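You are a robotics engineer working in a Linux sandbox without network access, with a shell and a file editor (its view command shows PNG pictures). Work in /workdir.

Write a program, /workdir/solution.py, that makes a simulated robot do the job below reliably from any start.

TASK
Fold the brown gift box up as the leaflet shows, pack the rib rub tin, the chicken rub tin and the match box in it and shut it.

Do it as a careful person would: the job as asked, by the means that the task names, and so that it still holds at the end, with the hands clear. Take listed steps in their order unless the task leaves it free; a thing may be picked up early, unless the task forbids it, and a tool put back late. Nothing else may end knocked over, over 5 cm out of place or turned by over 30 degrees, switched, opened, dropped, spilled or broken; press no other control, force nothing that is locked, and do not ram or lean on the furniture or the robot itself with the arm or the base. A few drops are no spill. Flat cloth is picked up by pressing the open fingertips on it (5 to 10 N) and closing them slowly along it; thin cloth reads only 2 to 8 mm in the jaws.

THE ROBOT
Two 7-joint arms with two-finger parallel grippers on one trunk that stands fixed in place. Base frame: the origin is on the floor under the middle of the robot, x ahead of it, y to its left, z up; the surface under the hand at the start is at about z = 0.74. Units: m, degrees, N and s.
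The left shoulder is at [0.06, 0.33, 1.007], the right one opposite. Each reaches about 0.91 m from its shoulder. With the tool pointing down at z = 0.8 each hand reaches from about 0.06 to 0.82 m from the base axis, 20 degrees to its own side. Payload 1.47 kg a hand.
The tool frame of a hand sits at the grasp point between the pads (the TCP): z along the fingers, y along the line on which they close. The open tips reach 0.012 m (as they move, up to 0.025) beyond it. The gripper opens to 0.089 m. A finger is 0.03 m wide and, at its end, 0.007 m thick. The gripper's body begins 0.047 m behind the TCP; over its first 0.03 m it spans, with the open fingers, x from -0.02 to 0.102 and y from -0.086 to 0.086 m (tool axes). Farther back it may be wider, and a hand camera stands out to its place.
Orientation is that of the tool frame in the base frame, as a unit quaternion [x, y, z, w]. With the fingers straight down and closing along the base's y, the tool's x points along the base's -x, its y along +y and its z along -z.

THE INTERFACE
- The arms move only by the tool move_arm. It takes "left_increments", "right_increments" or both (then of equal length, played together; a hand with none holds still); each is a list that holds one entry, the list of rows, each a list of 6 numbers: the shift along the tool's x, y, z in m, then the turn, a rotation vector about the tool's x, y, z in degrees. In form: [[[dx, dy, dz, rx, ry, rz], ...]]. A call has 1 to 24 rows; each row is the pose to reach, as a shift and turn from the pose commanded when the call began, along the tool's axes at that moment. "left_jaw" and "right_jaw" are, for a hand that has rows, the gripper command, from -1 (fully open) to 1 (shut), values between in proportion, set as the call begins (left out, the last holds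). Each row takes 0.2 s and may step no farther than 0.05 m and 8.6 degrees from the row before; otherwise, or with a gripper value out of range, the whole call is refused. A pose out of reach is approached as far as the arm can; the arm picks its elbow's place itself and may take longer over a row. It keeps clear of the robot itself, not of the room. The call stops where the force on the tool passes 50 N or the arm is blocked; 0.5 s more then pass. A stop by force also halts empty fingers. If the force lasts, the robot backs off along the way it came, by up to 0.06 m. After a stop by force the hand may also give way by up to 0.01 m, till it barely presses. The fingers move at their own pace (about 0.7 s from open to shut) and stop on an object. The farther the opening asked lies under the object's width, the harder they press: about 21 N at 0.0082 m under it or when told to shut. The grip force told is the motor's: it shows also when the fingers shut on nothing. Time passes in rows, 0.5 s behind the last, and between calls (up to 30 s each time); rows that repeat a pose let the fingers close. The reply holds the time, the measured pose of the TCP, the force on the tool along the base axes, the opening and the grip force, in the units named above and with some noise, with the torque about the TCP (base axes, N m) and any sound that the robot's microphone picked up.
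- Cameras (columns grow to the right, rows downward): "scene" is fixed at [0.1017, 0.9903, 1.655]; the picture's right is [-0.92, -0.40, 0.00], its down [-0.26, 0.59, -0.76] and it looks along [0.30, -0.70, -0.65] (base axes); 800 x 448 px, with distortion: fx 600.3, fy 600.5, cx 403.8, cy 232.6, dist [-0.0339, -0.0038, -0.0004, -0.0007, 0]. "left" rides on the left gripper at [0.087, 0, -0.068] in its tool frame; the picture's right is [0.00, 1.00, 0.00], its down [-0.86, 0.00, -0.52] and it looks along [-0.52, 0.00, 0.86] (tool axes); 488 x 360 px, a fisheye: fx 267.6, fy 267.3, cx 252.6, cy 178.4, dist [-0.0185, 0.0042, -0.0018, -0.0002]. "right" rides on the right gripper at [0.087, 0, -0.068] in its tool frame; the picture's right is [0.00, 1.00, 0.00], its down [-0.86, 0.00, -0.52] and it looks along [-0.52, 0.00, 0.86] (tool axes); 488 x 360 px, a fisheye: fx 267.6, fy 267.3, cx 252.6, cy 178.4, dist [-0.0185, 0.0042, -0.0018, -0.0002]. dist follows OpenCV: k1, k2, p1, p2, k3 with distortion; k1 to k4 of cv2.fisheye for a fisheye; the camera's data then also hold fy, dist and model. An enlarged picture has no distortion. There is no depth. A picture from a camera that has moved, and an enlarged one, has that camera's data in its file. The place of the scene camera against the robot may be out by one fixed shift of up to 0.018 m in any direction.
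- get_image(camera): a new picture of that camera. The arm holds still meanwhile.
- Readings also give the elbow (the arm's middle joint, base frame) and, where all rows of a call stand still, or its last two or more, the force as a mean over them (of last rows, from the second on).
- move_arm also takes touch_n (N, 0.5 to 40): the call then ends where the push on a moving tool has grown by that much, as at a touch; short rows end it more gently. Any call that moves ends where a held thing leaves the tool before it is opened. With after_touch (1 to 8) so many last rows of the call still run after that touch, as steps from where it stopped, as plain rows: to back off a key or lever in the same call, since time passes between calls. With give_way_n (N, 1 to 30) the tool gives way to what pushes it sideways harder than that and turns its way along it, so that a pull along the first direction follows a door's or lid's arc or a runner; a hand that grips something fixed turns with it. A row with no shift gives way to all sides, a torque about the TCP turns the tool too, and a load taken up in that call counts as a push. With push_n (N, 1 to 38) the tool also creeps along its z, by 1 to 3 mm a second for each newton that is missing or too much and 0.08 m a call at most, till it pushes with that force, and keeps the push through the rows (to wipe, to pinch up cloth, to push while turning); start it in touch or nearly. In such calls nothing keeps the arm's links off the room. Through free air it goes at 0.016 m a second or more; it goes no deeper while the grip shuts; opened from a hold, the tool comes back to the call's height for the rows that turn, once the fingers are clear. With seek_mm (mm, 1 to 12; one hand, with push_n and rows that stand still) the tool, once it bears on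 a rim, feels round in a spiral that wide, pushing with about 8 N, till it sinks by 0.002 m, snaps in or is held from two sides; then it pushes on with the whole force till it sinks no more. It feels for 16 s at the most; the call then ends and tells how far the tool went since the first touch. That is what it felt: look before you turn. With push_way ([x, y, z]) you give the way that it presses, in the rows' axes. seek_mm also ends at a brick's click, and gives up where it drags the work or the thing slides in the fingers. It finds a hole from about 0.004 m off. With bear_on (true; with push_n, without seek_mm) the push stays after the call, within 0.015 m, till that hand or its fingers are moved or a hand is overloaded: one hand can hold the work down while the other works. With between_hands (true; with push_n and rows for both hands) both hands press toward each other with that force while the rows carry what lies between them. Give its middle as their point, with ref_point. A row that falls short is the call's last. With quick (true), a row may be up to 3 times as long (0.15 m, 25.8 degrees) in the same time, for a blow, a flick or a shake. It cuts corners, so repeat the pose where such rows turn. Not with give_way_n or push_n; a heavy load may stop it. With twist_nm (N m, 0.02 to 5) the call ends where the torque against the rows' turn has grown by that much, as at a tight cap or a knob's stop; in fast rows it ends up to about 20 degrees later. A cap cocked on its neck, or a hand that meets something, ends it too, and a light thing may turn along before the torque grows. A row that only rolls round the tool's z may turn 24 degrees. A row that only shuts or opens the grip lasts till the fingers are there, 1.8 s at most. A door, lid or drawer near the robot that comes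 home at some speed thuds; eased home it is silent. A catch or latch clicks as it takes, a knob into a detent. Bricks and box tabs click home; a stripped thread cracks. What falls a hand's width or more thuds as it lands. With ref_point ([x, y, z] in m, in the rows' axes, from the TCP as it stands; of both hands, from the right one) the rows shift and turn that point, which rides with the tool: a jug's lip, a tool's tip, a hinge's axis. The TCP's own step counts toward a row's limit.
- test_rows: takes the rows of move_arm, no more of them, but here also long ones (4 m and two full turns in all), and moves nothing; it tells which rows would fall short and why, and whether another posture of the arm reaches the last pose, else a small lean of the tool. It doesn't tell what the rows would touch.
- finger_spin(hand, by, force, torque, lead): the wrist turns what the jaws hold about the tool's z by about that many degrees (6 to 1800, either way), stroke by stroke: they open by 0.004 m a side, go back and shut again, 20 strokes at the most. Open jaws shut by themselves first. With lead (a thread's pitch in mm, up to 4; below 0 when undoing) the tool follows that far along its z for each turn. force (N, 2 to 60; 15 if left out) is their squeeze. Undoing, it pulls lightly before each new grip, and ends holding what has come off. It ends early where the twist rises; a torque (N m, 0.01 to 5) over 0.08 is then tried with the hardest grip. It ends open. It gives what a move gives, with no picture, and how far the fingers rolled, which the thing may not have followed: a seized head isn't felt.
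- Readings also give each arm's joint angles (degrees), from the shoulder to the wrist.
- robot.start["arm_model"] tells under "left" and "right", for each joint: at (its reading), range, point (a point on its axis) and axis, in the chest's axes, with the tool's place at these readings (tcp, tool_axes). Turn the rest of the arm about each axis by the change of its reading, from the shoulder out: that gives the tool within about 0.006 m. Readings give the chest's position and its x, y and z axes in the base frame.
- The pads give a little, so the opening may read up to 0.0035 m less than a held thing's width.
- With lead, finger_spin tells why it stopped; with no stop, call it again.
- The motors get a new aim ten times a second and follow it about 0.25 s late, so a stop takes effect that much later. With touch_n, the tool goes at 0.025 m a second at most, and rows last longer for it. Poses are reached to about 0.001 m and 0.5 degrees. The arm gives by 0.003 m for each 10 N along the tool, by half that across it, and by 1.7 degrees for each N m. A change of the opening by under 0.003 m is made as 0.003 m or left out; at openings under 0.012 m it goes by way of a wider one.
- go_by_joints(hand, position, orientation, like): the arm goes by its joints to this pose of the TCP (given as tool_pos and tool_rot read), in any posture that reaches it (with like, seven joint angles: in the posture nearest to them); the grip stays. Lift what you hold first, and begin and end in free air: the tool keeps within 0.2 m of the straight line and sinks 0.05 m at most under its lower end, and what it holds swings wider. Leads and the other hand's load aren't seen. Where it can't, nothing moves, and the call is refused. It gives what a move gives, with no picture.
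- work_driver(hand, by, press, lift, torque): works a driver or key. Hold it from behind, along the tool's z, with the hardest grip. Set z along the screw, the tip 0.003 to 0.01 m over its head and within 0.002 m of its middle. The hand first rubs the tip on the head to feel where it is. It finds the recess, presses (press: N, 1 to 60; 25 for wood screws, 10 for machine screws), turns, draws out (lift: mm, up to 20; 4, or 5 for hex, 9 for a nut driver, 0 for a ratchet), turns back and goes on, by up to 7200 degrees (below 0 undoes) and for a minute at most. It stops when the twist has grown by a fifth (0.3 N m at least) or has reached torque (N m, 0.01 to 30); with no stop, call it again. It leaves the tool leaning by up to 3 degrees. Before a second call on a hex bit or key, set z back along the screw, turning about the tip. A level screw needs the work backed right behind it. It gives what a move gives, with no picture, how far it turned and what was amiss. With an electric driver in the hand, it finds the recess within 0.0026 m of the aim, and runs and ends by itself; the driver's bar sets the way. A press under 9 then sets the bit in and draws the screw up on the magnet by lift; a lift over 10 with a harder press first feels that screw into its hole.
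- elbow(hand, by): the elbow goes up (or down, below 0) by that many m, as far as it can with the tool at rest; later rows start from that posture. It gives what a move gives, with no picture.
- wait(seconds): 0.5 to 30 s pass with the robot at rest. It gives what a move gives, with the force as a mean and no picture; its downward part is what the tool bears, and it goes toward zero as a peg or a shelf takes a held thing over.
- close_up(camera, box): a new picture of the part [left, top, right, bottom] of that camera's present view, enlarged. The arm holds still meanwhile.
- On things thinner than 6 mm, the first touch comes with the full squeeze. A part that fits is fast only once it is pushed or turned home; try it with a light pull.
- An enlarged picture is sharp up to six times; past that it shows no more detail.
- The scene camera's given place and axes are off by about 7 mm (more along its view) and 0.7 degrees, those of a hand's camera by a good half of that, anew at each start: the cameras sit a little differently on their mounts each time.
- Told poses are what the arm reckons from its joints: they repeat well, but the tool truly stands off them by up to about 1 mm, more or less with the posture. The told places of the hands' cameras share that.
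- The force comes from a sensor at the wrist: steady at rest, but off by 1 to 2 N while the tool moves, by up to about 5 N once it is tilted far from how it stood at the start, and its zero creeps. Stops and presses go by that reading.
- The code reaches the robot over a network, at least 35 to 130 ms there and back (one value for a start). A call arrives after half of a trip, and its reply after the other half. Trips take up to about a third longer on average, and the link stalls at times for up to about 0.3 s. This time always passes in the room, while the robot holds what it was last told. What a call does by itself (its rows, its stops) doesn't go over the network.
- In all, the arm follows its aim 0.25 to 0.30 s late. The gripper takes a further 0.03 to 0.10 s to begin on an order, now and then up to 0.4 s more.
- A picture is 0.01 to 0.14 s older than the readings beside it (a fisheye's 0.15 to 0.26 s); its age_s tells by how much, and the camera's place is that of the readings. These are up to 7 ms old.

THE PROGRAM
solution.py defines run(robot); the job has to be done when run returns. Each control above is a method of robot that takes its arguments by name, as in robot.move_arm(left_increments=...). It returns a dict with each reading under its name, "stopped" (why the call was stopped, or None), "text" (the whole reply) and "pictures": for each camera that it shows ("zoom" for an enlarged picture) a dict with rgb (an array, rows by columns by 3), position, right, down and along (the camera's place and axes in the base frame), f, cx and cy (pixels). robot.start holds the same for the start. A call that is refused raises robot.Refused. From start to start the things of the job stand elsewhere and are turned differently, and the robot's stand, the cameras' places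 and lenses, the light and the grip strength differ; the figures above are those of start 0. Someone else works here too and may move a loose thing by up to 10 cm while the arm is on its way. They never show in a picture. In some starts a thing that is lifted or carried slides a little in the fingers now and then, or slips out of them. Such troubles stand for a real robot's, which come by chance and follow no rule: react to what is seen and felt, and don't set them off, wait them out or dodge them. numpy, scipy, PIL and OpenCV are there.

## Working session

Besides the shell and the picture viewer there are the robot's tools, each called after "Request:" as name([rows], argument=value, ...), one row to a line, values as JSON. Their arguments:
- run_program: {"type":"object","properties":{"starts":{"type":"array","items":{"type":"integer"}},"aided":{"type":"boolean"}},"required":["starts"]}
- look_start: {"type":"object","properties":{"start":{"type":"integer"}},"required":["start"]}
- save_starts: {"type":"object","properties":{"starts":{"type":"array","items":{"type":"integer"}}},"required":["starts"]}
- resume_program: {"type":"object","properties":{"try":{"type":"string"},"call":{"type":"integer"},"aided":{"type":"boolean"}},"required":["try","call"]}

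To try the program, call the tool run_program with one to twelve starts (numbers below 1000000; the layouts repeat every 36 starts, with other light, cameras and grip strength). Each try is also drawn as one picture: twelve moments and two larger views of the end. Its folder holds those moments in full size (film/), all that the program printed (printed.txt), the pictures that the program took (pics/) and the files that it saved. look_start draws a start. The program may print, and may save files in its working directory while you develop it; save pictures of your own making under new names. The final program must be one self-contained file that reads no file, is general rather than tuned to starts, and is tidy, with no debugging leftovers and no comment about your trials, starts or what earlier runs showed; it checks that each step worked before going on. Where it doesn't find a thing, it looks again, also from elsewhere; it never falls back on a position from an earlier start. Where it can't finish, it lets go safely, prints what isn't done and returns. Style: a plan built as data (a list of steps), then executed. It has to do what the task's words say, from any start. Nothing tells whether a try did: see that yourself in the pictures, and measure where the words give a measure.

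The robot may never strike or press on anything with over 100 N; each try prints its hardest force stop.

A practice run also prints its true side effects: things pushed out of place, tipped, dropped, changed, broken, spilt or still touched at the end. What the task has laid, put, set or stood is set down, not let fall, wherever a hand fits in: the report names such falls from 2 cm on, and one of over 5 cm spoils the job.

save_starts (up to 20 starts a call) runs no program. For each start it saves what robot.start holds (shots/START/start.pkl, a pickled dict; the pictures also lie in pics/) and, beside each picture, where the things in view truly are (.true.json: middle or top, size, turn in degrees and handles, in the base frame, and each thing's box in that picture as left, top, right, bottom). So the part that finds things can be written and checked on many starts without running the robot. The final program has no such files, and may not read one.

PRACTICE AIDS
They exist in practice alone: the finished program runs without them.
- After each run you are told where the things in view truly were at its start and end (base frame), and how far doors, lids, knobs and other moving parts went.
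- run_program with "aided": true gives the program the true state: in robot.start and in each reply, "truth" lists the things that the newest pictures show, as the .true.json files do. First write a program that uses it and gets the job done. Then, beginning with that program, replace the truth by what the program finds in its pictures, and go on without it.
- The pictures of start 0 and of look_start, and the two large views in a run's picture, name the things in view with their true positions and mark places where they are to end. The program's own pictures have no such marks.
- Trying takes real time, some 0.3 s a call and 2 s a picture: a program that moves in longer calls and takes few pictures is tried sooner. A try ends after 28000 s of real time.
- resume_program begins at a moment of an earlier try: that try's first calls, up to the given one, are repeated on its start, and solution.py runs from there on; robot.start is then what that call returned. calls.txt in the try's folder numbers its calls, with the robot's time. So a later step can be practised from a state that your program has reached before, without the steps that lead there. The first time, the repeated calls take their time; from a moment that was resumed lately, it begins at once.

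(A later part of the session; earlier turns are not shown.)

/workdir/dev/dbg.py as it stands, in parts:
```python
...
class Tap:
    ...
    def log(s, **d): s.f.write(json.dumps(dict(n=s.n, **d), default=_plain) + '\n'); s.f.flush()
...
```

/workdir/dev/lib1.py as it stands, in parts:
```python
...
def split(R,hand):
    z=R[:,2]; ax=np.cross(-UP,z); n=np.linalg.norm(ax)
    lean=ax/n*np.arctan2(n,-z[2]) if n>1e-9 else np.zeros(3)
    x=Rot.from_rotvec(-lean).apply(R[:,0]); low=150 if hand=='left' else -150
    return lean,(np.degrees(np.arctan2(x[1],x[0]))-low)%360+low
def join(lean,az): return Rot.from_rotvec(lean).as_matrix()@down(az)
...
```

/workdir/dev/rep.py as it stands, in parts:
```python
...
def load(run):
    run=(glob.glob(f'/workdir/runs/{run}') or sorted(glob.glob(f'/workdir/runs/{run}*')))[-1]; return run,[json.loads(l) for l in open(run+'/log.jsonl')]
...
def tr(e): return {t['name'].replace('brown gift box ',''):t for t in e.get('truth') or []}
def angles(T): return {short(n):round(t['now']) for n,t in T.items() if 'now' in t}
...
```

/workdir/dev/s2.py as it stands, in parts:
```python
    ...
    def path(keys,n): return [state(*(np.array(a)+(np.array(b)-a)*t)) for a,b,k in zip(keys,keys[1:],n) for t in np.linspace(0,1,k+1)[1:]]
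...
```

Request:
run_program(starts=[59,69,82,90,70,60], aided=true)

```text
start 59: the program ran to its end; ended at 656 s after 382 calls; force stops 0; side effects: none; picture: runs/047_start59/film.png
truly, at the start (base frame, m): brown gift box middle [0.551, 0.004, 0.741], turned 137.0 degrees; rib rub tin middle [0.335, -0.396, 0.748], turned 179.0 degrees; brown gift box inside top [0.548, 0.001, 0.743], turned 137.0 degrees; chicken rub tin middle [0.619, -0.294, 0.748], turned -10.0 degrees; match box middle [0.414, 0.338, 0.748], turned -72.0 degrees; brown gift box left lid wing middle [0.501, -0.231, 0.741], turned to 0.0 degrees (shut 90.0, open 0.0); brown gift box right wall top middle [0.416, 0.131, 0.741], turned to 0.0 degrees (shut 90.0, open 0.0); brown gift box right outer wall middle [0.445, 0.103, 0.741], turned to 0.0 degrees (shut 90.0, open 0.0); brown gift box right inner wall middle [0.388, 0.157, 0.741], turned to 0.0 degrees (shut 90.0, open 0.0); brown gift box right front ear middle [0.522, 0.171, 0.741], turned to -0.0 degrees (shut 90.0, open 0.0); brown gift box left back ear middle [0.58, -0.163, 0.741], turned to 0.0 degrees (shut 90.0, open 0.0); brown gift box tuck flap middle [0.344, -0.216, 0.741], turned to -0.0 degrees (shut 90.0, open 0.0); brown gift box lid middle [0.411, -0.145, 0.741], turned to 0.0 degrees (shut 90.0, open 0.0); brown gift box right back ear middle [0.383, 0.022, 0.741], turned to 0.0 degrees (shut 90.0, open 0.0); brown gift box front wall middle [0.621, 0.079, 0.741], turned to 0.0 degrees (shut 90.0, open 0.0); brown gift box back wall middle [0.48, -0.071, 0.741], turned to -0.0 degrees (shut 90.0, open 0.0)
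truly, at the end (base frame, m): brown gift box middle [0.495, -0.002, 0.741], turned -90.0 degrees; rib rub tin middle [0.335, -0.396, 0.748], turned 179.0 degrees; brown gift box inside top [0.499, -0.002, 0.743], turned -90.0 degrees; chicken rub tin middle [0.581, -0.435, 0.748], turned -10.0 degrees; match box middle [0.56, 0.515, 0.748], turned -72.0 degrees; brown gift box right lid wing middle [0.576, -0.127, 0.879], turned to 1.1 degrees (shut 90.0, open 0.0); brown gift box left lid wing middle [0.577, 0.122, 0.879], turned to 0.5 degrees (shut 90.0, open 0.0); brown gift box tuck flap middle [0.587, -0.003, 0.976], turned to -0.0 degrees (shut 90.0, open 0.0); brown gift box right wall top middle [0.495, -0.107, 0.816], turned to 69.3 degrees (shut 90.0, open 0.0); brown gift box lid middle [0.577, -0.003, 0.879], turned to 0.7 degrees (shut 90.0, open 0.0); brown gift box right outer wall middle [0.495, -0.111, 0.778], turned to 89.9 degrees (shut 90.0, open 0.0); brown gift box right inner wall middle [0.495, -0.104, 0.781], turned to 109.4 degrees (shut 90.0, open 0.0); brown gift box left front ear middle [0.459, 0.103, 0.777], turned to 89.5 degrees (shut 90.0, open 0.0); brown gift box right back ear middle [0.535, -0.108, 0.78], turned to 89.6 degrees (shut 90.0, open 0.0); brown gift box left back ear middle [0.536, 0.105, 0.78], turned to 84.5 degrees (shut 90.0, open 0.0); brown gift box left inner wall middle [0.496, 0.222, 0.742], turned to 0.2 degrees (shut 90.0, open 0.0)
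truly, parts that move: brown gift box left lid wing turns from 90 (shut) to 0 (open) degrees: 0 at the start, -0.6 to 1.5 on the way, 0.5 at the end; brown gift box right wall top turns from 90 (shut) to 0 (open) degrees: 0 at the start, 0 to 89.4 on the way, 69.3 at the end; brown gift box right outer wall turns from 90 (shut) to 0 (open) degrees: 0 at the start, 0 to 90.3 on the way, 89.9 at the end; brown gift box right inner wall turns from 90 (shut) to 0 (open) degrees: 0 at the start, 0 to 109.8 on the way, 109.4 at the end; brown gift box right front ear turns from 90 (shut) to 0 (open) degrees: -0 at the start, -1 to 158.1 on the way, 89.6 at the end; brown gift box left back ear turns from 90 (shut) to 0 (open) degrees: 0 at the start, -3.9 to 163.8 on the way, 84.5 at the end; brown gift box tuck flap turns from 90 (shut) to 0 (open) degrees: -0 at the start, -0 to -0 on the way, -0 at the end; brown gift box lid turns from 90 (shut) to 0 (open) degrees: 0 at the start, -4.9 to 7.2 on the way, 0.7 at the end
Could not fold the right front ear in: the right front ear did not fold.
Could not roll the right side wall in: the side wall's tabs did not click home.
Could not roll the right side wall in: the box is not in view.
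Could not roll the right side wall in: the box is not in view.
Could not roll the right side wall in: the box is not in view.
GAVE UP at 8

start 69: the program ran to its end; ended at 535 s after 323 calls; force stops 0; side effects: none; picture: runs/047_start69/film.png
truly, at the start (base frame, m): brown gift box middle [0.479, 0.104, 0.741], turned -100.0 degrees; rib rub tin middle [0.508, -0.349, 0.748], turned 159.0 degrees; brown gift box inside top [0.483, 0.103, 0.743], turned -100.0 degrees; chicken rub tin middle [0.773, -0.156, 0.748], turned 118.0 degrees; match box middle [0.74, 0.345, 0.748], turned 96.0 degrees; brown gift box front wall middle [0.378, 0.122, 0.741], turned to 0.0 degrees (shut 90.0, open 0.0); brown gift box left front ear middle [0.403, 0.255, 0.741], turned to -0.0 degrees (shut 90.0, open 0.0); brown gift box right inner wall middle [0.439, -0.117, 0.741], turned to 0.0 degrees (shut 90.0, open 0.0); brown gift box left outer wall middle [0.505, 0.246, 0.741], turned to 0.0 degrees (shut 90.0, open 0.0); brown gift box right wall top middle [0.446, -0.078, 0.741], turned to 0.0 degrees (shut 90.0, open 0.0); brown gift box right front ear middle [0.355, -0.011, 0.741], turned to -0.0 degrees (shut 90.0, open 0.0); brown gift box right outer wall middle [0.453, -0.039, 0.741], turned to -0.0 degrees (shut 90.0, open 0.0); brown gift box left wall top middle [0.512, 0.285, 0.741], turned to 0.0 degrees (shut 90.0, open 0.0); brown gift box back wall middle [0.581, 0.085, 0.741], turned to -0.0 degrees (shut 90.0, open 0.0); brown gift box left back ear middle [0.603, 0.218, 0.741], turned to 0.0 degrees (shut 90.0, open 0.0); brown gift box left inner wall middle [0.519, 0.324, 0.741], turned to 0.0 degrees (shut 90.0, open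 0.0)
truly, at the end (base frame, m): brown gift box left wall top middle [0.498, 0.107, 0.815], turned to 87.9 degrees (shut 90.0, open 0.0); brown gift box right wall top middle [0.499, -0.104, 0.815], turned to 87.8 degrees (shut 90.0, open 0.0); brown gift box left lid wing middle [0.498, 0.099, 0.786], turned to 89.2 degrees (shut 90.0, open 0.0); brown gift box right lid wing middle [0.499, -0.096, 0.785], turned to 89.2 degrees (shut 90.0, open 0.0); brown gift box left outer wall middle [0.498, 0.11, 0.778], turned to 89.6 degrees (shut 90.0, open 0.0); brown gift box right outer wall middle [0.499, -0.107, 0.778], turned to 89.6 degrees (shut 90.0, open 0.0); brown gift box left inner wall middle [0.498, 0.103, 0.779], turned to 91.5 degrees (shut 90.0, open 0.0); brown gift box right inner wall middle [0.499, -0.1, 0.779], turned to 91.7 degrees (shut 90.0, open 0.0); brown gift box lid middle [0.499, 0.002, 0.813], turned to 90.2 degrees (shut 90.0, open 0.0); brown gift box front wall middle [0.431, 0.001, 0.778], turned to 89.3 degrees (shut 90.0, open 0.0); brown gift box back wall middle [0.564, 0.002, 0.778], turned to 91.0 degrees (shut 90.0, open 0.0)
truly, parts that move: brown gift box front wall turns from 90 (shut) to 0 (open) degrees: 0 at the start, 0 to 89.9 on the way, 89.3 at the end; brown gift box left front ear turns from 90 (shut) to 0 (open) degrees: -0 at the start, -1 to 172 on the way, 89.6 at the end; brown gift box right inner wall turns from 90 (shut) to 0 (open) degrees: 0 at the start, 0 to 108.5 on the way, 91.7 at the end; brown gift box left outer wall turns from 90 (shut) to 0 (open) degrees: 0 at the start, -0.1 to 90.3 on the way, 89.6 at the end; brown gift box right wall top turns from 90 (shut) to 0 (open) degrees: 0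 at the start, 0 to 99.3 on the way, 87.8 at the end; brown gift box right front ear turns from 90 (shut) to 0 (open) degrees: -0 at the start, -1 to 169.3 on the way, 89.6 at the end; brown gift box right outer wall turns from 90 (shut) to 0 (open) degrees: -0 at the start, -0 to 90.3 on the way, 89.6 at the end; brown gift box left wall top turns from 90 (shut) to 0 (open) degrees: 0 at the start, 0 to 99.6 on the way, 87.9 at the end
end 534.6

start 82: the program ran to its end; ended at 593 s after 336 calls; force stops 0; side effects: none; picture: runs/047_start82/film.png
truly, at the start (base frame, m): brown gift box middle [0.588, -0.16, 0.741], turned -21.0 degrees; rib rub tin middle [0.502, -0.477, 0.748], turned 155.0 degrees; brown gift box inside top [0.589, -0.156, 0.743], turned -21.0 degrees; chicken rub tin middle [0.77, -0.372, 0.748], turned 4.0 degrees; match box middle [0.463, 0.185, 0.748], turned -96.0 degrees; brown gift box left lid wing middle [0.543, 0.076, 0.741], turned to 0.0 degrees (shut 90.0, open 0.0); brown gift box left back ear middle [0.497, -0.017, 0.741], turned to 0.0 degrees (shut 90.0, open 0.0); brown gift box lid middle [0.659, 0.032, 0.741], turned to 0.0 degrees (shut 90.0, open 0.0); brown gift box back wall middle [0.624, -0.063, 0.741], turned to -0.0 degrees (shut 90.0, open 0.0); brown gift box tuck flap middle [0.694, 0.123, 0.741], turned to -0.0 degrees (shut 90.0, open 0.0); brown gift box left outer wall middle [0.452, -0.109, 0.741], turned to -0.0 degrees (shut 90.0, open 0.0); brown gift box left wall top middle [0.414, -0.095, 0.741], turned to 0.0 degrees (shut 90.0, open 0.0); brown gift box left inner wall middle [0.378, -0.081, 0.741], turned to 0.0 degrees (shut 90.0, open 0.0); brown gift box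 right lid wing middle [0.776, -0.011, 0.741], turned to 0.0 degrees (shut 90.0, open 0.0); brown gift box left front ear middle [0.425, -0.207, 0.741], turned to -0.0 degrees (shut 90.0, open 0.0); brown gift box front wall middle [0.551, -0.256, 0.741], turned to 0.0 degrees (shut 90.0, open 0.0)
truly, at the end (base frame, m): brown gift box left wall top middle [0.489, 0.105, 0.815], turned to 86.1 degrees (shut 90.0, open 0.0); brown gift box right wall top middle [0.494, -0.105, 0.815], turned to 86.9 degrees (shut 90.0, open 0.0); brown gift box left lid wing middle [0.49, 0.097, 0.786], turned to 89.2 degrees (shut 90.0, open 0.0); brown gift box right lid wing middle [0.494, -0.098, 0.785], turned to 89.2 degrees (shut 90.0, open 0.0); brown gift box left outer wall middle [0.489, 0.108, 0.778], turned to 89.6 degrees (shut 90.0, open 0.0); brown gift box right outer wall middle [0.494, -0.109, 0.778], turned to 89.6 degrees (shut 90.0, open 0.0); brown gift box left inner wall middle [0.49, 0.101, 0.779], turned to 93.3 degrees (shut 90.0, open 0.0); brown gift box lid middle [0.492, 0.0, 0.813], turned to 90.2 degrees (shut 90.0, open 0.0); brown gift box tuck flap middle [0.428, -0.002, 0.779], turned to 89.5 degrees (shut 90.0, open 0.0); brown gift box front wall middle [0.425, -0.002, 0.778], turned to 89.3 degrees (shut 90.0, open 0.0); brown gift box back wall middle [0.558, 0.001, 0.778], turned to 91.0 degrees (shut 90.0, open 0.0)
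truly, parts that move: brown gift box left lid wing turns from 90 (shut) to 0 (open) degrees: 0 at the start, -0.2 to 164.9 on the way, 89.2 at the end; brown gift box left back ear turns from 90 (shut) to 0 (open) degrees: 0 at the start, -5.1 to 163.9 on the way, 89.6 at the end; brown gift box lid turns from 90 (shut) to 0 (open) degrees: 0 at the start, -6.1 to 90.2 on the way, 90.2 at the end; brown gift box back wall turns from 90 (shut) to 0 (open) degrees: -0 at the start, -0 to 91.1 on the way, 91 at the end; brown gift box tuck flap turns from 90 (shut) to 0 (open) degrees: -0 at the start, -1 to 108.4 on the way, 89.5 at the end; brown gift box left outer wall turns from 90 (shut) to 0 (open) degrees: -0 at the start, -0 to 90.3 on the way, 89.6 at the end; brown gift box left wall top turns from 90 (shut) to 0 (open) degrees: 0 at the start, 0 to 99.7 on the way, 86.1 at the end; brown gift box left inner wall turns from 90 (shut) to 0 (open) degrees: 0 at the start, 0 to 108.9 on the way, 93.3 at the end
end 593.2

start 90: the program ran to its end; ended at 650 s after 369 calls; force stops 0; side effects: none; picture: runs/047_start90/film.png
truly, at the start (base frame, m): brown gift box middle [0.654, -0.082, 0.741], turned 56.0 degrees; rib rub tin middle [0.54, -0.448, 0.748], turned -176.0 degrees; brown gift box inside top [0.65, -0.079, 0.743], turned 56.0 degrees; chicken rub tin middle [0.798, -0.337, 0.748], turned -154.0 degrees; match box middle [0.562, 0.278, 0.748], turned 104.0 degrees; brown gift box tuck flap middle [0.402, 0.086, 0.741], turned to -0.0 degrees (shut 90.0, open 0.0); brown gift box lid middle [0.484, 0.032, 0.741], turned to 0.0 degrees (shut 90.0, open 0.0); brown gift box left lid wing middle [0.414, -0.072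, 0.741], turned to 0.0 degrees (shut 90.0, open 0.0); brown gift box left inner wall middle [0.53, -0.268, 0.741], turned to 0.0 degrees (shut 90.0, open 0.0); brown gift box right lid wing middle [0.552, 0.136, 0.741], turned to 0.0 degrees (shut 90.0, open 0.0); brown gift box back wall middle [0.568, -0.025, 0.741], turned to -0.0 degrees (shut 90.0, open 0.0); brown gift box left wall top middle [0.551, -0.236, 0.741], turned to 0.0 degrees (shut 90.0, open 0.0); brown gift box left back ear middle [0.494, -0.138, 0.741], turned to 0.0 degrees (shut 90.0, open 0.0); brown gift box left outer wall middle [0.573, -0.202, 0.741], turned to 0.0 degrees (shut 90.0, open 0.0); brown gift box right back ear middle [0.644, 0.087, 0.741], turned to 0.0 degrees (shut 90.0, open 0.0)
truly, at the end (base frame, m): brown gift box left wall top middle [0.494, 0.106, 0.815], turned to 87.6 degrees (shut 90.0, open 0.0); brown gift box right wall top middle [0.496, -0.105, 0.815], turned to 85.9 degrees (shut 90.0, open 0.0); brown gift box left lid wing middle [0.494, 0.098, 0.786], turned to 89.2 degrees (shut 90.0, open 0.0); brown gift box left outer wall middle [0.494, 0.109, 0.778], turned to 89.6 degrees (shut 90.0, open 0.0); brown gift box right lid wing middle [0.496, -0.097, 0.786], turned to 89.2 degrees (shut 90.0, open 0.0); brown gift box right outer wall middle [0.496, -0.108, 0.778], turned to 89.6 degrees (shut 90.0, open 0.0); brown gift box right inner wall middle [0.496, -0.101, 0.779], turned to 93.5 degrees (shut 90.0, open 0.0); brown gift box lid middle [0.496, 0.0, 0.813], turned to 90.2 degrees (shut 90.0, open 0.0); brown gift box tuck flap middle [0.431, 0.0, 0.779], turned to 89.5 degrees (shut 90.0, open 0.0); brown gift box front wall middle [0.428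, 0.0, 0.778], turned to 89.3 degrees (shut 90.0, open 0.0)
truly, parts that move: brown gift box tuck flap turns from 90 (shut) to 0 (open) degrees: -0 at the start, -1.3 to 107.7 on the way, 89.5 at the end; brown gift box lid turns from 90 (shut) to 0 (open) degrees: 0 at the start, -6 to 90.2 on the way, 90.2 at the end; brown gift box left lid wing turns from 90 (shut) to 0 (open) degrees: 0 at the start, -0.8 to 163 on the way, 89.2 at the end; brown gift box left inner wall turns from 90 (shut) to 0 (open) degrees: 0 at the start, 0 to 109 on the way, 91.8 at the end; brown gift box right lid wing turns from 90 (shut) to 0 (open) degrees: 0 at the start, 0 to 163.2 on the way, 89.2 at the end; brown gift box back wall turns from 90 (shut) to 0 (open) degrees: -0 at the start, -0 to 91.1 on the way, 91 at the end; brown gift box left wall top turns from 90 (shut) to 0 (open) degrees: 0 at the start, 0 to 99.8 on the way, 87.6 at the end; brown gift box left back ear turns from 90 (shut) to 0 (open) degrees: 0 at the start, -4.8 to 165.1 on the way, 89.6 at the end
end 649.4

start 70: the program ran to its end; ended at 600 s after 342 calls; force stops 0; side effects: none; picture: runs/047_start70/film.png
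truly, at the start (base frame, m): brown gift box middle [0.441, 0.02, 0.741], turned 159.0 degrees; rib rub tin middle [0.298, -0.416, 0.748], turned -151.0 degrees; brown gift box inside top [0.439, 0.016, 0.743], turned 159.0 degrees; chicken rub tin middle [0.54, -0.464, 0.748], turned -118.0 degrees; match box middle [0.401, 0.269, 0.748], turned 171.0 degrees; brown gift box left lid wing middle [0.485, -0.216, 0.741], turned to 0.0 degrees (shut 90.0, open 0.0); brown gift box tuck flap middle [0.335, -0.263, 0.741], turned to -0.0 degrees (shut 90.0, open 0.0); brown gift box right front ear middle [0.35, 0.162, 0.741], turned to -0.0 degrees (shut 90.0, open 0.0); brown gift box right outer wall middle [0.305, 0.071, 0.741], turned to -0.0 degrees (shut 90.0, open 0.0); brown gift box lid middle [0.369, -0.172, 0.741], turned to 0.0 degrees (shut 90.0, open 0.0); brown gift box front wall middle [0.477, 0.116, 0.741], turned to 0.0 degrees (shut 90.0, open 0.0); brown gift box right wall top middle [0.268, 0.085, 0.741], turned to 0.0 degrees (shut 90.0, open 0.0); brown gift box right inner wall middle [0.231, 0.098, 0.741], turned to 0.0 degrees (shut 90.0, open 0.0); brown gift box right back ear middle [0.278, -0.028, 0.741], turned to 0.0 degrees (shut 90.0, open 0.0); brown gift box back wall middle [0.404, -0.077, 0.741], turned to -0.0 degrees (shut 90.0, open 0.0); brown gift box left back ear middle [0.531, -0.123, 0.741], turned to 0.0 degrees (shut 90.0, open 0.0)
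truly, at the end (base frame, m): brown gift box left wall top middle [0.495, 0.106, 0.815], turned to 88.2 degrees (shut 90.0, open 0.0); brown gift box right wall top middle [0.495, -0.104, 0.815], turned to 84.2 degrees (shut 90.0, open 0.0); brown gift box left lid wing middle [0.495, 0.098, 0.786], turned to 89.2 degrees (shut 90.0, open 0.0); brown gift box right lid wing middle [0.496, -0.097, 0.785], turned to 89.2 degrees (shut 90.0, open 0.0); brown gift box left outer wall middle [0.495, 0.109, 0.778], turned to 89.6 degrees (shut 90.0, open 0.0); brown gift box right outer wall middle [0.495, -0.108, 0.778], turned to 89.7 degrees (shut 90.0, open 0.0); brown gift box left inner wall middle [0.495, 0.102, 0.779], turned to 91.2 degrees (shut 90.0, open 0.0); brown gift box right inner wall middle [0.495, -0.101, 0.779], turned to 95.2 degrees (shut 90.0, open 0.0); brown gift box lid middle [0.495, 0.001, 0.813], turned to 90.2 degrees (shut 90.0, open 0.0); brown gift box front wall middle [0.428, 0.001, 0.778], turned to 89.3 degrees (shut 90.0, open 0.0); brown gift box back wall middle [0.561, 0.001, 0.778], turned to 91.0 degrees (shut 90.0, open 0.0)
truly, parts that move: brown gift box left lid wing turns from 90 (shut) to 0 (open) degrees: 0 at the start, -0.3 to 167.8 on the way, 89.2 at the end; brown gift box tuck flap turns from 90 (shut) to 0 (open) degrees: -0 at the start, -0.5 to 106.1 on the way, 89.5 at the end; brown gift box right front ear turns from 90 (shut) to 0 (open) degrees: -0 at the start, -1 to 171.8 on the way, 89.6 at the end; brown gift box right outer wall turns from 90 (shut) to 0 (open) degrees: -0 at the start, -0 to 90.3 on the way, 89.7 at the end; brown gift box lid turns from 90 (shut) to 0 (open) degrees: 0 at the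 start, -6.3 to 90.2 on the way, 90.2 at the end; brown gift box front wall turns from 90 (shut) to 0 (open) degrees: 0 at the start, 0 to 89.5 on the way, 89.3 at the end; brown gift box right wall top turns from 90 (shut) to 0 (open) degrees: 0 at the start, 0 to 90.8 on the way, 84.2 at the end; brown gift box right inner wall turns from 90 (shut) to 0 (open) degrees: 0 at the start, 0 to 109.5 on the way, 95.2 at the end
end 599.8

start 60: the program ran to its end; ended at 632 s after 370 calls; force stops 0; side effects: none; picture: runs/047_start60/film.png
truly, at the start (base frame, m): brown gift box middle [0.532, -0.052, 0.741], turned 39.0 degrees; rib rub tin middle [0.346, -0.455, 0.748], turned 62.0 degrees; brown gift box inside top [0.529, -0.049, 0.743], turned 39.0 degrees; chicken rub tin middle [0.493, -0.351, 0.748], turned 49.0 degrees; match box middle [0.608, 0.35, 0.748], turned 173.0 degrees; brown gift box lid middle [0.403, 0.107, 0.741], turned to 0.0 degrees (shut 90.0, open 0.0); brown gift box right lid wing middle [0.499, 0.186, 0.741], turned to 0.0 degrees (shut 90.0, open 0.0); brown gift box back wall middle [0.467, 0.028, 0.741], turned to -0.0 degrees (shut 90.0, open 0.0); brown gift box tuck flap middle [0.341, 0.183, 0.741], turned to -0.0 degrees (shut 90.0, open 0.0); brown gift box right back ear middle [0.573, 0.112, 0.741], turned to 0.0 degrees (shut 90.0, open 0.0); brown gift box left lid wing middle [0.306, 0.029, 0.741], turned to 0.0 degrees (shut 90.0, open 0.0); brown gift box left back ear middle [0.363, -0.058, 0.741], turned to 0.0 degrees (shut 90.0, open 0.0); brown gift box right outer wall middle [0.644, 0.04, 0.741], turned to 0.0 degrees (shut 90.0, open 0.0); brown gift box right wall top middle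 [0.675, 0.065, 0.741], turned to 0.0 degrees (shut 90.0, open 0.0); brown gift box left front ear middle [0.491, -0.216, 0.741], turned to -0.0 degrees (shut 90.0, open 0.0); brown gift box left inner wall middle [0.358, -0.193, 0.741], turned to 0.0 degrees (shut 90.0, open 0.0)
truly, at the end (base frame, m): brown gift box left wall top middle [0.49, 0.105, 0.815], turned to 86.0 degrees (shut 90.0, open 0.0); brown gift box right wall top middle [0.494, -0.105, 0.815], turned to 86.0 degrees (shut 90.0, open 0.0); brown gift box left lid wing middle [0.49, 0.097, 0.786], turned to 89.2 degrees (shut 90.0, open 0.0); brown gift box right lid wing middle [0.494, -0.097, 0.786], turned to 89.2 degrees (shut 90.0, open 0.0); brown gift box left outer wall middle [0.49, 0.108, 0.778], turned to 89.6 degrees (shut 90.0, open 0.0); brown gift box right outer wall middle [0.494, -0.109, 0.778], turned to 89.6 degrees (shut 90.0, open 0.0); brown gift box right inner wall middle [0.494, -0.101, 0.779], turned to 93.4 degrees (shut 90.0, open 0.0); brown gift box lid middle [0.492, 0.0, 0.813], turned to 89.9 degrees (shut 90.0, open 0.0); brown gift box tuck flap middle [0.428, -0.001, 0.779], turned to 89.8 degrees (shut 90.0, open 0.0); brown gift box front wall middle [0.425, -0.001, 0.778], turned to 89.3 degrees (shut 90.0, open 0.0); brown gift box back wall middle [0.558, 0.001, 0.778], turned to 91.0 degrees (shut 90.0, open 0.0)
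truly, parts that move: brown gift box lid turns from 90 (shut) to 0 (open) degrees: 0 at the start, -6.2 to 89.9 on the way, 89.9 at the end; brown gift box right lid wing turns from 90 (shut) to 0 (open) degrees: 0 at the start, 0 to 165.8 on the way, 89.2 at the end; brown gift box back wall turns from 90 (shut) to 0 (open) degrees: -0 at the start, -0 to 91.1 on the way, 91 at the end; brown gift box tuck flap turns from 90 (shut) to 0 (open) degrees: -0 at the start, -0.6 to 108.1 on the way, 89.8 at the end; brown gift box right back ear turns from 90 (shut) to 0 (open) degrees: 0 at the start, -1 to 165.9 on the way, 89.6 at the end; brown gift box left lid wing turns from 90 (shut) to 0 (open) degrees: 0 at the start, -0.5 to 164 on the way, 89.2 at the end; brown gift box left back ear turns from 90 (shut) to 0 (open) degrees: 0 at the start, -5.1 to 163.7 on the way, 89.6 at the end; brown gift box right outer wall turns from 90 (shut) to 0 (open) degrees: 0 at the start, 0 to 90.3 on the way, 89.6 at the end
end 632.3
```

```bash
cd /workdir; python3 dev/rep.py 047_start59 2 9 -v | cut -c1-210
```

```text
/workdir/runs/047_start59
## 2 raise the front wall t=268 n=163
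  #163 look 438/0 at [347, 102] -93 err [1, 1] -0.4  | 
  #164 272s hook_front:1067 l e=[-1, -1, 0] 0.3 F=[0, 0, 0] o=79.7  | [346, 101, 742] -93.0 
  #165 274s hook_front:1068 l e=[0, -2, -7] 0.5 F=[-7, 2, 20] o=84.3  | [346, 101, 741] -93.0 
  #166 276s hook_front:1068 l e=[2, -2, 7] 0.8 F=[-3, 1, 19] o=84.3  | [346, 101, 741] -93.0 
  #167 279s hook_front:1070 r e=[-1, 0, 0] 0.1 F=[0, 0, 0] o=0.0  | [346, 101, 741] -93.0 
  #168 280s hook_front:1071 r e=[0, 0, 0] 0.3 F=[0, 0, 0] o=58.3  | [346, 101, 741] -93.0 
  #169 284s hook_front:1072 r e=[-4, -1, -1] 0.5 F=[-5, -2, -1] o=59.5  | [349, 100, 741] -92.0 fw=38
  #170 285s hook_front:1073 r e=[0, 0, 2] 1.3 F=[2, 0, 2] o=5.9  | [353, 98, 741] -90.0 fw=61
  #171 286s draw_back:875 l e=[-4, -99, -73] 0.1 F=[0, 0, 0] o=78.7 q=[6, -2, 23, 145, 7, 46, 20] row 2 (left hand): the held thing left the tool; the comman | [354, 96, 742] -92.0 
  #172 288s draw_back:875 l e=[0, 1, 0] 0.4 F=[0, 0, 0] o=78.7  | [353, 96, 742] -92.0 
  #173 290s stand_by:808 l e=[0, 0, 0] 0.2 F=[0, 0, 0] o=78.7  | [352, 96, 742] -92.0 
  #174 295s raise_front:1049 r e=[0, 2, 4] 1.2 F=[0, 0, 5] o=3.1  | [350, 94, 742] -93.0 fw=70
  #175 297s raise_front:1051 r e=[0, 1, 4] 1.2 F=[0, 0, 0] o=20.1  | [349, 94, 742] -93.0 
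  #178 look 309/0 at [350, 95] -93 err [1, 1] -0.4  | 
  #179 300s raise_front:1052 r e=[0, 1, 2] 0.8 F=[0, 0, 0] o=20.1  | [349, 94, 742] -93.0 
  #180 301s raise_front:1053 r e=[0, 0, 0] 0.0 F=[0, 0, 0] o=2.8  | [351, 94, 742] -93.0 
## 3 raise the back wall t=301 n=180
  #181 303s raise_back:1098 r e=[0, -1, 0] 0.2 F=[0, 0, 0] o=2.8  | [372, 94, 793] -91.0 fw=67 rwt=3 riw=3
  #182 304s raise_back:1100 l e=[0, -1, 0] 0.4 F=[0, 0, 0] o=78.7  | [372, 94, 793] -91.0 
  #183 307s raise_back:1101 l e=[0, 1, 0] 0.3 F=[-1, 0, 0] o=49.9  | [372, 94, 793] -91.0 
  #184 308s raise_back:1102 l e=[0, 0, 0] 0.3 F=[0, 1, 0] o=3.1  | [372, 93, 798] -91.0 fw=71
  #185 312s raise_back:1105 l e=[1, 3, 1] 0.9 F=[3, 3, 1] o=3.1 r e=[-1, 1, 2] 0.6 F=[-5, -1, 6] o=3.1  | [492, 0, 742] -89.0 l=7
  #186 315s raise_back:1106 l e=[1, 0, 3] 1.7 F=[1, 0, 7] o=3.7 r e=[0, 0, 2] 0.5 F=[-3, -2, 4] o=3.1  | [495, -1, 741] -89.0 fw=57 l=-4
  #188 329s raise_back:1108 l e=[0, 0, 0] 0.4 F=[0, -1, 0] o=3.1 r e=[1, 0, 2] 0.1 F=[0, -1, 4] o=3.1  | [496, -2, 742] -90.0 fw=71 l=-1 bw=86
  #189 330s draw_back:873 l e=[-1, 0, 0] 0.2 F=[0, 0, 0] o=30.7  | [497, -2, 742] -90.0 
  #190 332s draw_back:875 l e=[0, 0, 0] 0.4 F=[0, 0, 0] o=30.7  | [496, -2, 742] -90.0 bw=77
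  #191 334s stand_by:808 l e=[-1, -1, 0] 0.2 F=[0, 0, 0] o=30.7  | [496, -3, 741] -90.0 
## 4 fold the left back ear in t=334 n=191
  #194 look 259/0 at [497, -2] -90 err [1, 1] -0.2  | 
  #195 338s fold_ear:1126 l e=[0, 0, 0] 0.1 F=[0, 0, 0] o=30.7  | [495, -3, 742] -90.0 
  #196 339s fold_ear:1127 l e=[0, 1, 0] 0.1 F=[0, 0, 0] o=0.0  | [495, -3, 742] -90.0 
  #197 343s fold_ear:1128 l e=[-1, -1, 0] 0.3 F=[-1, 0, 0] o=0.0  | [497, -5, 741] -91.0 lbe=164 bw=64
  #198 346s fold_ear:1129 l e=[0, 0, 0] 0.2 F=[-1, 0, 0] o=0.0  | [496, -3, 741] -90.0 lbe=84
  #199 348s stand_by:808 l e=[0, 1, 0] 0.3 F=[0, 0, 0] o=0.0  | [496, -3, 741] -90.0 
  #202 look 276/0 at [497, -2] -90 err [1, 1] 0.7  | 
## 5 fold the left front ear in t=349 n=202
  #203 353s fold_ear:1126 l e=[0, 0, 0] 0.4 F=[0, 0, 0] o=0.0  | [496, -3, 741] -90.0 
  #204 355s fold_ear:1127 l e=[0, 0, -1] 0.2 F=[-1, 0, 0] o=0.0  | [496, -3, 742] -90.0 
  #205 358s fold_ear:1128 l e=[1, 1, 1] 0.4 F=[2, 2, 0] o=0.0  | [495, -3, 741] -90.0 lfe=172
  #206 361s fold_ear:1129 l e=[0, 0, 0] 0.2 F=[0, 0, 0] o=0.0  | [496, -2, 742] -90.0 lfe=89
  #207 365s stand_by:808 l e=[-1, -1, 1] 0.2 F=[0, 0, 0] o=0.0  | [496, -2, 742] -90.0 
  #210 look 284/0 at [496, -2] -90 err [0, 1] -0.3 fl-4 | 
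## 6 fold the right front ear in t=366 n=210
  #211 372s hold_ears:927 l e=[-1, 0, 0] 0.3 F=[0, 0, 0] o=0.0  | [496, -3, 741] -90.0 
  #212 374s hold_ears:928 l e=[0, 0, 0] 0.3 F=[0, 0, 0] o=54.9  | [496, -3, 741] -90.0 
  #213 376s hold_ears:929 l e=[0, 0, 0] 0.3 F=[0, 0, 0] o=2.8  | [496, -3, 741] -90.0 lbe=90
  #214 378s hold_ears:931 l e=[0, -1, 3] 0.4 F=[-2, 1, 4] o=3.1  | [496, -3, 741] -90.0 bw=86
  #215 380s hold_ears:932 l e=[0, 0, 0] 0.3 F=[0, 0, 0] o=40.0 r e=[0, 0, 1] 0.5 F=[0, 0, 3] o=3.1  | [498, -5, 742] -90.0 lbe=84 fw=79 bw=76
  #216 382s hold_ears:933 l e=[0, 0, 0] 0.4 F=[0, -1, 0] o=3.1  | [498, -5, 742] -90.0 lbe=88
  #217 383s hold_ears:935 l e=[0, -1, 2] 0.4 F=[1, -1, 4] o=3.1 r e=[0, 0, 1] 0.6 F=[0, 0, 4] o=2.8  | [497, -4, 741] -90.0 fw=89 bw=85
  #218 385s hold_ears:938 l e=[0, 0, 0] 0.3 F=[0, -2, 0] o=3.1  | [496, -4, 741] -89.0 
  #219 386s draw_back:873 r e=[1, 0, 0] 0.1 F=[0, 0, 0] o=30.7  | [496, -2, 741] -90.0 
  #220 389s draw_back:875 r e=[1, 0, 0] 0.1 F=[0, 0, 0] o=30.7  | [495, -2, 741] -90.0 
  #221 394s stand_by:808 r e=[0, 1, 0] 0.1 F=[0, 0, 0] o=30.7  | [495, -2, 741] -90.0 
  #224 look 248/0 at [496, -1] -90 err [1, 1] -0.4  | 
  #225 398s fold_ear:1126 r e=[0, 0, 0] 0.0 F=[0, 0, 0] o=30.7  | [495, -2, 742] -90.0 
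  #226 400s fold_ear:1127 r e=[0, 0, 0] 0.1 F=[1, 0, 0] o=0.0  | [495, -2, 742] -90.0 
  #227 404s fold_ear:1128 r e=[0, -1, 0] 0.2 F=[0, -2, 0] o=0.0  | [518, 7, 742] -78.0 lfe=94 lbe=98 rfe=3 fw=92
  #228 406s fold_ear:1129 r e=[0, 0, 0] 0.2 F=[1, 0, 0] o=0.0  | [497, -2, 741] -90.0 lfe=90 lbe=90
  #229 410s stand_by:808 r e=[0, 0, 0] 0.3 F=[0, 0, 0] o=0.0  | [497, -2, 741] -90.0 
  #232 look 256/0 at [497, -1] -90 err [0, 1] -12.3  | 
  #233 413s draw_back:873 l e=[0, 0, 0] 0.2 F=[0, 0, 0] o=30.7  | [497, -2, 741] -90.0 lbe=84 bw=78 fw=70
  #234 415s draw_back:875 l e=[0, 0, 0] 0.3 F=[0, 0, 0] o=30.7  | [497, -2, 741] -90.0 
  #235 421s stand_by:808 l e=[0, 0, 0] 0.1 F=[-1, 0, 0] o=30.7  | [497, -2, 741] -90.0 
  #238 look 476/0 at [497, -1] -90 err [0, 1] 0.0  | 
  #239 426s take_hold:898 r e=[0, 0, 0] 0.3 F=[0, 0, 0] o=0.0  | [497, -2, 741] -90.0 
  #240 428s take_hold:899 r e=[0, 1, 0] 0.2 F=[1, 0, 0] o=45.0  | [497, -2, 741] -90.0 
  #241 429s take_hold:900 r e=[0, 0, 0] 0.3 F=[0, 0, 0] o=3.1  | [497, -2, 742] -90.0 
  #244 look 289/0 at [498, -2] -90 err [1, 1] -0.1  | 
  #245 436s hold_ears:927 l e=[0, 0, 0] 0.2 F=[0, 0, 0] o=30.7  | [497, -3, 742] -90.0 bw=73
  #246 438s hold_ears:928 l e=[0, 0, 1] 0.2 F=[-1, 0, 0] o=54.9  | [497, -3, 742] -90.0 
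  #247 440s hold_ears:929 l e=[0, 0, 0] 0.2 F=[0, 0, 0] o=2.8  | [497, -3, 742] -90.0 lbe=90
  #248 441s hold_ears:931 l e=[0, 0, 3] 0.3 F=[-2, 0, 5] o=2.8  | [497, -3, 742] -90.0 bw=83
  #249 444s hold_ears:932 l e=[0, 0, 0] 0.3 F=[0, 0, 0] o=40.0 r e=[0, 0, 0] 0.2 F=[0, 0, 0] o=2.8  | [498, -4, 742] -90.0 lbe=84 fw=80 bw=76
  #250 445s hold_ears:933 l e=[0, 0, 0] 0.2 F=[0, 0, 0] o=3.1  | [498, -4, 742] -90.0 lbe=89
  #251 447s hold_ears:935 l e=[1, 0, 1] 0.2 F=[2, 0, 2] o=3.1 r e=[-1, 0, 0] 0.3 F=[-1, -1, 0] o=3.1  | [497, -3, 742] -90.0 fw=90 bw=86
  #252 448s hold_ears:938 l e=[0, 1, -1] 0.2 F=[0, -1, 1] o=3.1  | [496, -3, 742] -90.0 
  #253 450s draw_back:873 r e=[0, 0, 0] 0.2 F=[0, 0, 0] o=30.7  | [496, -2, 741] -90.0 
  #254 452s draw_back:875 r e=[0, 1, 0] 0.2 F=[1, 0, 0] o=30.7  | [496, -2, 742] -90.0 
  #255 457s stand_by:808 r e=[0, -1, 0] 0.2 F=[1, 0, 0] o=30.7  | [496, -3, 742] -90.0 
  #258 look 243/0 at [497, -1] -90 err [1, 2] -0.6  | 
  #259 462s fold_ear:1126 r e=[0, 0, 0] 0.2 F=[0, 0, 0] o=30.7  | [496, -3, 742] -90.0 
  #260 464s fold_ear:1127 r e=[0, -1, 0] 0.2 F=[0, 0, 0] o=0.0  | [496, -3, 742] -90.0 
  #261 467s fold_ear:1128 r e=[2, -2, 1] 1.0 F=[2, -4, 3] o=0.0  | [491, 2, 742] -92.0 rfe=158 lbe=93 lfe=94 rbe=8
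  #262 470s fold_ear:1129 r e=[0, 0, 0] 0.1 F=[1, 0, 0] o=0.0  | [494, -2, 741] -91.0 lbe=90 lfe=90
  #263 474s stand_by:808 r e=[0, 0, 0] 0.2 F=[0, 0, 0] o=0.0  | [494, -2, 741] -91.0 rfe=81
  #266 look 281/0 at [494, -1] -91 err [0, 1] 1.3  | 
## 7 fold the right back ear in t=475 n=266
  #267 477s fold_ear:1126 r e=[-1, 0, 0] 0.2 F=[1, 0, 0] o=0.0  | [494, -2, 741] -91.0 rbe=-1
  #268 479s fold_ear:1127 r e=[0, 0, 0] 0.1 F=[1, 0, 0] o=0.0  | [495, -2, 741] -91.0 
  #269 483s fold_ear:1128 r e=[0, 0, 0] 0.1 F=[0, 0, 0] o=0.0  | [500, -2, 742] -88.0 rbe=161
  #270 486s fold_ear:1129 r e=[0, 0, 0] 0.1 F=[0, 0, 0] o=0.0  | [496, -3, 741] -90.0 
  #271 488s stand_by:808 r e=[0, 0, 0] 0.3 F=[0, 0, 0] o=0.0  | [495, -3, 741] -90.0 rbe=83
  #274 look 307/0 at [496, -1] -90 err [1, 2] -2.6  | 
## 8 roll the right side wall in t=489 n=274
  #275 493s roll_side:1147 r e=[0, 0, 0] 0.3 F=[1, 0, 0] o=0.0  | [495, -3, 741] -90.0 
  #276 494s roll_side:1148 l e=[0, 0, 1] 0.3 F=[0, -1, 1] o=2.8 r e=[0, 0, 0] 0.2 F=[1, 0, 0] o=0.0  | [495, -1, 761] -90.0 low=10
  #277 496s roll_side:1149 r e=[0, 0, 0] 0.1 F=[1, 0, 0] o=0.0  | [494, -1, 761] -90.0 
  #278 499s roll_side:1152 l e=[0, 0, 1] 0.0 F=[-1, 0, 2] o=3.1 r e=[0, 0, 0] 0.1 F=[1, -1, 0] o=0.0  | [495, -2, 742] -90.0 low=1 riw=6 rwt=6 rfe=89 row=85
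  #279 502s roll_side:1156 r e=[0, 0, 0] 0.4 F=[1, 1, 2] o=60.1  | [494, -2, 741] -91.0 rwt=87 row=90 riw=42 rbe=90
  #280 503s roll_side:1157 r e=[0, 0, 0] 0.2 F=[0, 1, 1] o=40.3  | [495, -3, 741] -90.0 riw=67
  #281 505s roll_side:1159 r e=[0, 0, 0] 0.2 F=[1, 0, 0] o=30.4  | [495, -3, 742] -90.0 riw=73
  #282 506s roll_side:1159 r e=[0, 0, 0] 0.4 F=[1, 1, 0] o=23.2  | [495, -4, 742] -90.0 riw=86 rwt=82
  #283 508s roll_side:1160 r e=[0, 0, 0] 0.2 F=[-1, -2, 1] o=9.3  | [495, -1, 741] -90.0 riw=110 rwt=70
  #284 510s roll_side:1164 r e=[0, 1, 0] 0.2 F=[0, 0, 0] o=69.8  | [495, -2, 741] -90.0 
  #285 512s roll_side:1165 r e=[1, 2, -3] 0.4 F=[-5, -3, 14] o=69.8  | [495, -2, 741] -90.0 
  #286 513s roll_side:1166 r e=[0, 0, 0] 0.1 F=[0, 0, 0] o=69.8  | [495, -2, 742] -90.0 
  #287 515s draw_back:873 l e=[0, 0, 1] 0.1 F=[0, 0, 0] o=30.7 r e=[1, 0, 0] 0.0 F=[0, 0, 0] o=88.7  | [495, -2, 741] -90.0 lbe=84
  #288 517s draw_back:875 l e=[0, 1, 0] 0.2 F=[0, 0, 0] o=30.7 r e=[1, -1, 1] 0.1 F=[0, 0, 0] o=88.7  | [495, -2, 741] -90.0 
  #289 523s stand_by:808 l e=[-1, 0, 0] 0.2 F=[0, 0, 0] o=30.7  | [495, -2, 741] -90.0 
  #290 526s stand_by:808 r e=[0, 0, 0] 0.3 F=[0, 0, 0] o=88.7  | [495, -2, 741] -90.0 
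  #293 look 412/106 x27 NONE | 
  #294 529s look_round:816 l e=[0, 0, 0] 0.2 F=[0, 0, 0] o=88.7 r e=[0, 0, 0] 0.2 F=[0, 0, 0] o=88.7  | [495, -2, 741] -90.0 
  #295 535s look_round:818 l e=[0, 0, 0] 0.2 F=[0, 0, 0] o=88.7  | [495, -2, 741] -90.0 
  #296 541s look_round:818 r e=[1, 0, 0] 0.3 F=[0, 0, 0] o=88.7  | [495, -2, 741] -90.0 
  #300 544s look_round:821 l e=[1, 0, 0] 0.1 F=[0, 0, 0] o=88.7 r e=[0, 0, 1] 0.2 F=[0, 0, 0] o=88.7  | [495, -2, 741] -90.0 
  #304 547s look_round:821 l e=[0, 0, 0] 0.3 F=[0, 0, 0] o=88.7 r e=[0, 1, 0] 0.3 F=[0, 0, 0] o=88.7  | [495, -2, 741] -90.0 
  #308 550s look_round:821 l e=[0, 0, 0] 0.1 F=[0, 0, 0] o=88.7 r e=[0, 0, 0] 0.1 F=[0, 0, 0] o=88.7  | [495, -2, 741] -90.0 
  #311 look 1390/397 x27 NONE | 
  #312 556s stand_by:808 l e=[0, 0, 0] 0.3 F=[0, 0, 0] o=88.7  | [495, -2, 741] -90.0 
  #313 558s stand_by:808 r e=[0, 0, 0] 0.3 F=[0, 0, 0] o=88.7  | [495, -2, 741] -90.0 
  #316 look 440/106 x27 NONE | 
  #317 562s look_round:816 l e=[0, 1, 0] 0.0 F=[0, 0, 0] o=88.7 r e=[0, 1, 0] 0.2 F=[0, 0, 1] o=88.7  | [495, -2, 741] -90.0 
  #318 568s look_round:818 l e=[0, 0, 0] 0.0 F=[0, 0, 0] o=88.7  | [495, -2, 741] -90.0 
  #319 574s look_round:818 r e=[0, 0, 0] 0.2 F=[0, 0, 0] o=88.7  | [495, -2, 741] -90.0 
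  #323 577s look_round:821 l e=[0, 0, 0] 0.2 F=[0, 0, -1] o=88.7 r e=[0, 0, 0] 0.2 F=[0, 0, 0] o=88.7  | [495, -2, 741] -90.0 
  #327 580s look_round:821 l e=[0, 0, 0] 0.2 F=[0, 0, 0] o=88.7 r e=[0, 0, 0] 0.3 F=[0, 0, 0] o=88.7  | [495, -2, 741] -90.0 
  #331 583s look_round:821 l e=[0, 0, 0] 0.1 F=[0, 0, 0] o=88.7 r e=[0, 0, 0] 0.2 F=[0, 0, 0] o=88.7  | [495, -2, 741] -90.0 
  #334 look 1398/404 x27 NONE | 
  #335 589s stand_by:808 l e=[0, 0, 0] 0.2 F=[0, 0, 0] o=88.7  | [495, -2, 741] -90.0 
  #336 591s stand_by:808 r e=[0, 0, 0] 0.3 F=[0, 0, 0] o=88.7  | [495, -2, 741] -90.0 
  #339 look 434/106 x27 NONE | 
  #340 595s look_round:816 l e=[0, 0, 0] 0.2 F=[0, 0, 0] o=88.7 r e=[0, 0, 0] 0.2 F=[0, 0, 0] o=88.7  | [495, -2, 741] -90.0 
  #341 600s look_round:818 l e=[0, 0, 0] 0.3 F=[0, 0, 0] o=88.7  | [495, -2, 741] -90.0 
  #342 606s look_round:818 r e=[0, 0, 0] 0.3 F=[0, 0, 0] o=88.7  | [495, -2, 741] -90.0 
  #346 610s look_round:821 l e=[0, 0, 0] 0.2 F=[0, 0, 0] o=88.7 r e=[1, -1, 0] 0.3 F=[0, 0, 0] o=88.7  | [495, -2, 741] -90.0 
  #350 613s look_round:821 l e=[0, -1, 0] 0.0 F=[0, 0, 0] o=88.7 r e=[0, 0, 0] 0.4 F=[0, 0, 0] o=88.7  | [495, -2, 741] -90.0 
  #354 616s look_round:821 l e=[0, -1, 0] 0.2 F=[0, 0, 0] o=88.7 r e=[0, 0, 0] 0.3 F=[0, 0, 0] o=88.7  | [495, -2, 741] -90.0 
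  #357 look 1399/405 x27 NONE | 
  #358 622s stand_by:808 l e=[0, 1, 0] 0.2 F=[0, 0, 0] o=88.7  | [495, -2, 741] -90.0 
  #359 624s stand_by:808 r e=[0, 0, 0] 0.2 F=[0, 0, 0] o=88.7  | [495, -2, 741] -90.0 
  #362 look 443/107 x27 NONE | 
  #363 627s look_round:816 l e=[0, 0, 0] 0.2 F=[0, 0, 0] o=88.7 r e=[1, 0, 1] 0.2 F=[0, 0, 1] o=88.7  | [495, -2, 741] -90.0 
  #364 633s look_round:818 l e=[0, 0, 0] 0.3 F=[0, 0, 0] o=88.7  | [495, -2, 741] -90.0 
  #365 639s look_round:818 r e=[1, 0, 0] 0.2 F=[0, 0, 0] o=88.7  | [495, -2, 741] -90.0 
  #369 642s look_round:821 l e=[0, -1, 0] 0.4 F=[0, 0, -1] o=88.7 r e=[0, 0, 1] 0.4 F=[0, 0, 0] o=88.7  | [495, -2, 741] -90.0 
  #373 645s look_round:821 l e=[0, 0, 0] 0.3 F=[0, 0, 0] o=88.7 r e=[0, 0, 0] 0.4 F=[0, 0, 0] o=88.7  | [495, -2, 741] -90.0 
  #377 648s look_round:821 l e=[0, 0, 0] 0.3 F=[0, 0, 0] o=88.7 r e=[0, 0, 0] 0.2 F=[0, 0, 0] o=88.7  | [495, -2, 741] -90.0 
  #380 look 1385/399 x27 NONE | 
  #381 655s stand_by:808 l e=[0, 0, 0] 0.1 F=[0, 0, 0] o=88.7  | [495, -2, 741] -90.0 
  #382 656s stand_by:808 r e=[0, 0, 0] 0.0 F=[0, 0, 0] o=88.7  | [495, -2, 741] -90.0 
```

```bash
cd /workdir; cat > dev/ears.py <<'E'
import sys; sys.path.insert(0,'/workdir/dev')
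from rep import *
import os
for run in sorted(sum([glob.glob(f'/workdir/runs/{a}*') for a in sys.argv[1:]],[])):
    if not os.path.exists(run+'/log.jsonl'): continue
    _,L=load(os.path.basename(run)); T={}; out=[]; k=0
    for e in L:
        if e['kind']=='call':
            T.update(tr(e)); A=angles(T); r=e['r']; at=e['at'][0].split(':')[0] if e['at'] else ''
            if e['call']!='move_arm': continue
            b=T['brown gift box']
            if at=='hold_ears':
                k+=1
                if k%7 in (3,4,6,0): out.append(f"f{A['fw']}b{A['bw']}e{A['lbe']}F{r['left_contact_force'][2]:.0f}"+(f"z{b['centre'][2]*1000-741:.0f}" if k%7==0 else ''))
            if at=='fold_ear' and abs(e['args'].get('right_increments',e['args'].get('left_increments'))[1])>0 :
                m=[(n,A[n]) for n in ('lbe','lfe','rfe','rbe') if A.get(n,0)>120]
                if m: out.append(f"{m[0][0]}{m[0][1]}y{b['yaw']+90:.0f}b{A['bw']}")
    print(os.path.basename(run),' '.join(out))
E
python3 dev/ears.py 036 037 045 047
```

```text
036_start12 lbe166y-1b63 lfe172y1b64 f69b84e91F7 f78b76e85F-0 f88b86e90F4 f88b86e90F3z2 rfe171y-1b85 rfe171y0b85 rbe163y3b86 rbe163y1b85
037_start19 lbe168y0b63 lfe172y1b65 f71b83e91F9 f80b76e89F0 f89b84e90F4 f90b85e90F1z1 rfe170y-1b85 rfe170y0b85 rbe164y2b85 rbe164y0b85
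037_start2 lbe165y0b65 lfe172y1b66 f69b86e90F7 f78b77e85F-0 f88b85e90F4 f88b86e90F2z1 rfe168y-1b86 rfe168y0b86 rbe163y2b86 rbe163y1b86
037_start23 
037_start30 
045_start46 lbe168y0b63 lfe172y1b64 f69b84e90F10 f78b76e86F0 f87b84e90F4 f88b85e90F1z1 rfe170y-1b84 rfe170y0b84 rbe161y3b84 rbe161y1b84
045_start51 lbe164y0b65 lfe172y0b65 f70b85e91F6 f80b78e84F0 f89b86e90F4 f90b87e89F1z0 rfe170y-1b86 rfe170y0b86 rbe164y3b87 rbe164y1b87
045_start54 lbe162y-1b62 lfe172y0b62 f70b84e91F7 f79b77e87F0 f88b86e89F4 f89b86e89F2z0 rfe170y-2b86 rfe170y-1b86 rbe163y2b86 rbe163y0b86
045_start59 
045_start68 lbe166y0b64 lfe172y1b65 f68b87e90F8 f77b76e85F-0 f87b85e90F3 f88b85e90F1z2 rfe170y-1b85 rbe162y3b85 rbe162y1b85
045_start69 lbe162y-1b64 lfe172y0b64 f70b85e91F8 f80b77e83F0 f89b85e90F4 f90b86e90F2z0 rfe171y-1b86 rfe171y0b86 rbe167y2b86 rbe167y0b86
047_start59 lbe164y-1b64 lfe172y0b65 f70b86e90F4 f79b76e84F-0 f89b85e89F4 f90b86e89F0z0 f71b83e90F5 f80b76e84F-0 f90b86e90F2 f90b86e90F1z1 rfe158y-2b85 rfe158y-1b85 rbe161y2b85 rbe161y0b85
047_start60 lbe164y0b63 lfe172y0b63 f70b82e91F10 f80b77e87F0 f88b85e90F3 f89b86e90F2z0 rfe170y-1b86 rfe170y0b86 rbe166y2b86 rbe166y1b86
047_start69 lbe163y-1b66 lfe172y0b66 f70b84e90F6 f80b77e84F-0 f88b85e90F4 f89b86e90F1z0 rfe169y-1b87 rfe169y0b87 rbe166y2b87 rbe166y1b87
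047_start70 lbe166y0b62 lfe172y1b63 f69b84e90F10 f78b75e89F-1 f87b84e90F4 f89b85e90F1z2 rfe172y-1b84 rfe172y0b84 rbe163y3b84 rbe163y1b84
047_start82 lbe164y0b65 lfe172y1b65 f70b83e91F9 f80b78e84F0 f89b86e90F6 f89b86e90F4z0 rfe170y0b87 rfe170y0b87 rbe166y2b87 rbe166y1b87
047_start90 lbe165y0b62 lfe172y1b64 f69b84e91F8 f78b76e88F-0 f88b85e90F3 f88b86e90F1z1 rfe167y-1b86 rfe167y0b86 rbe162y3b85 rbe162y1b85
```

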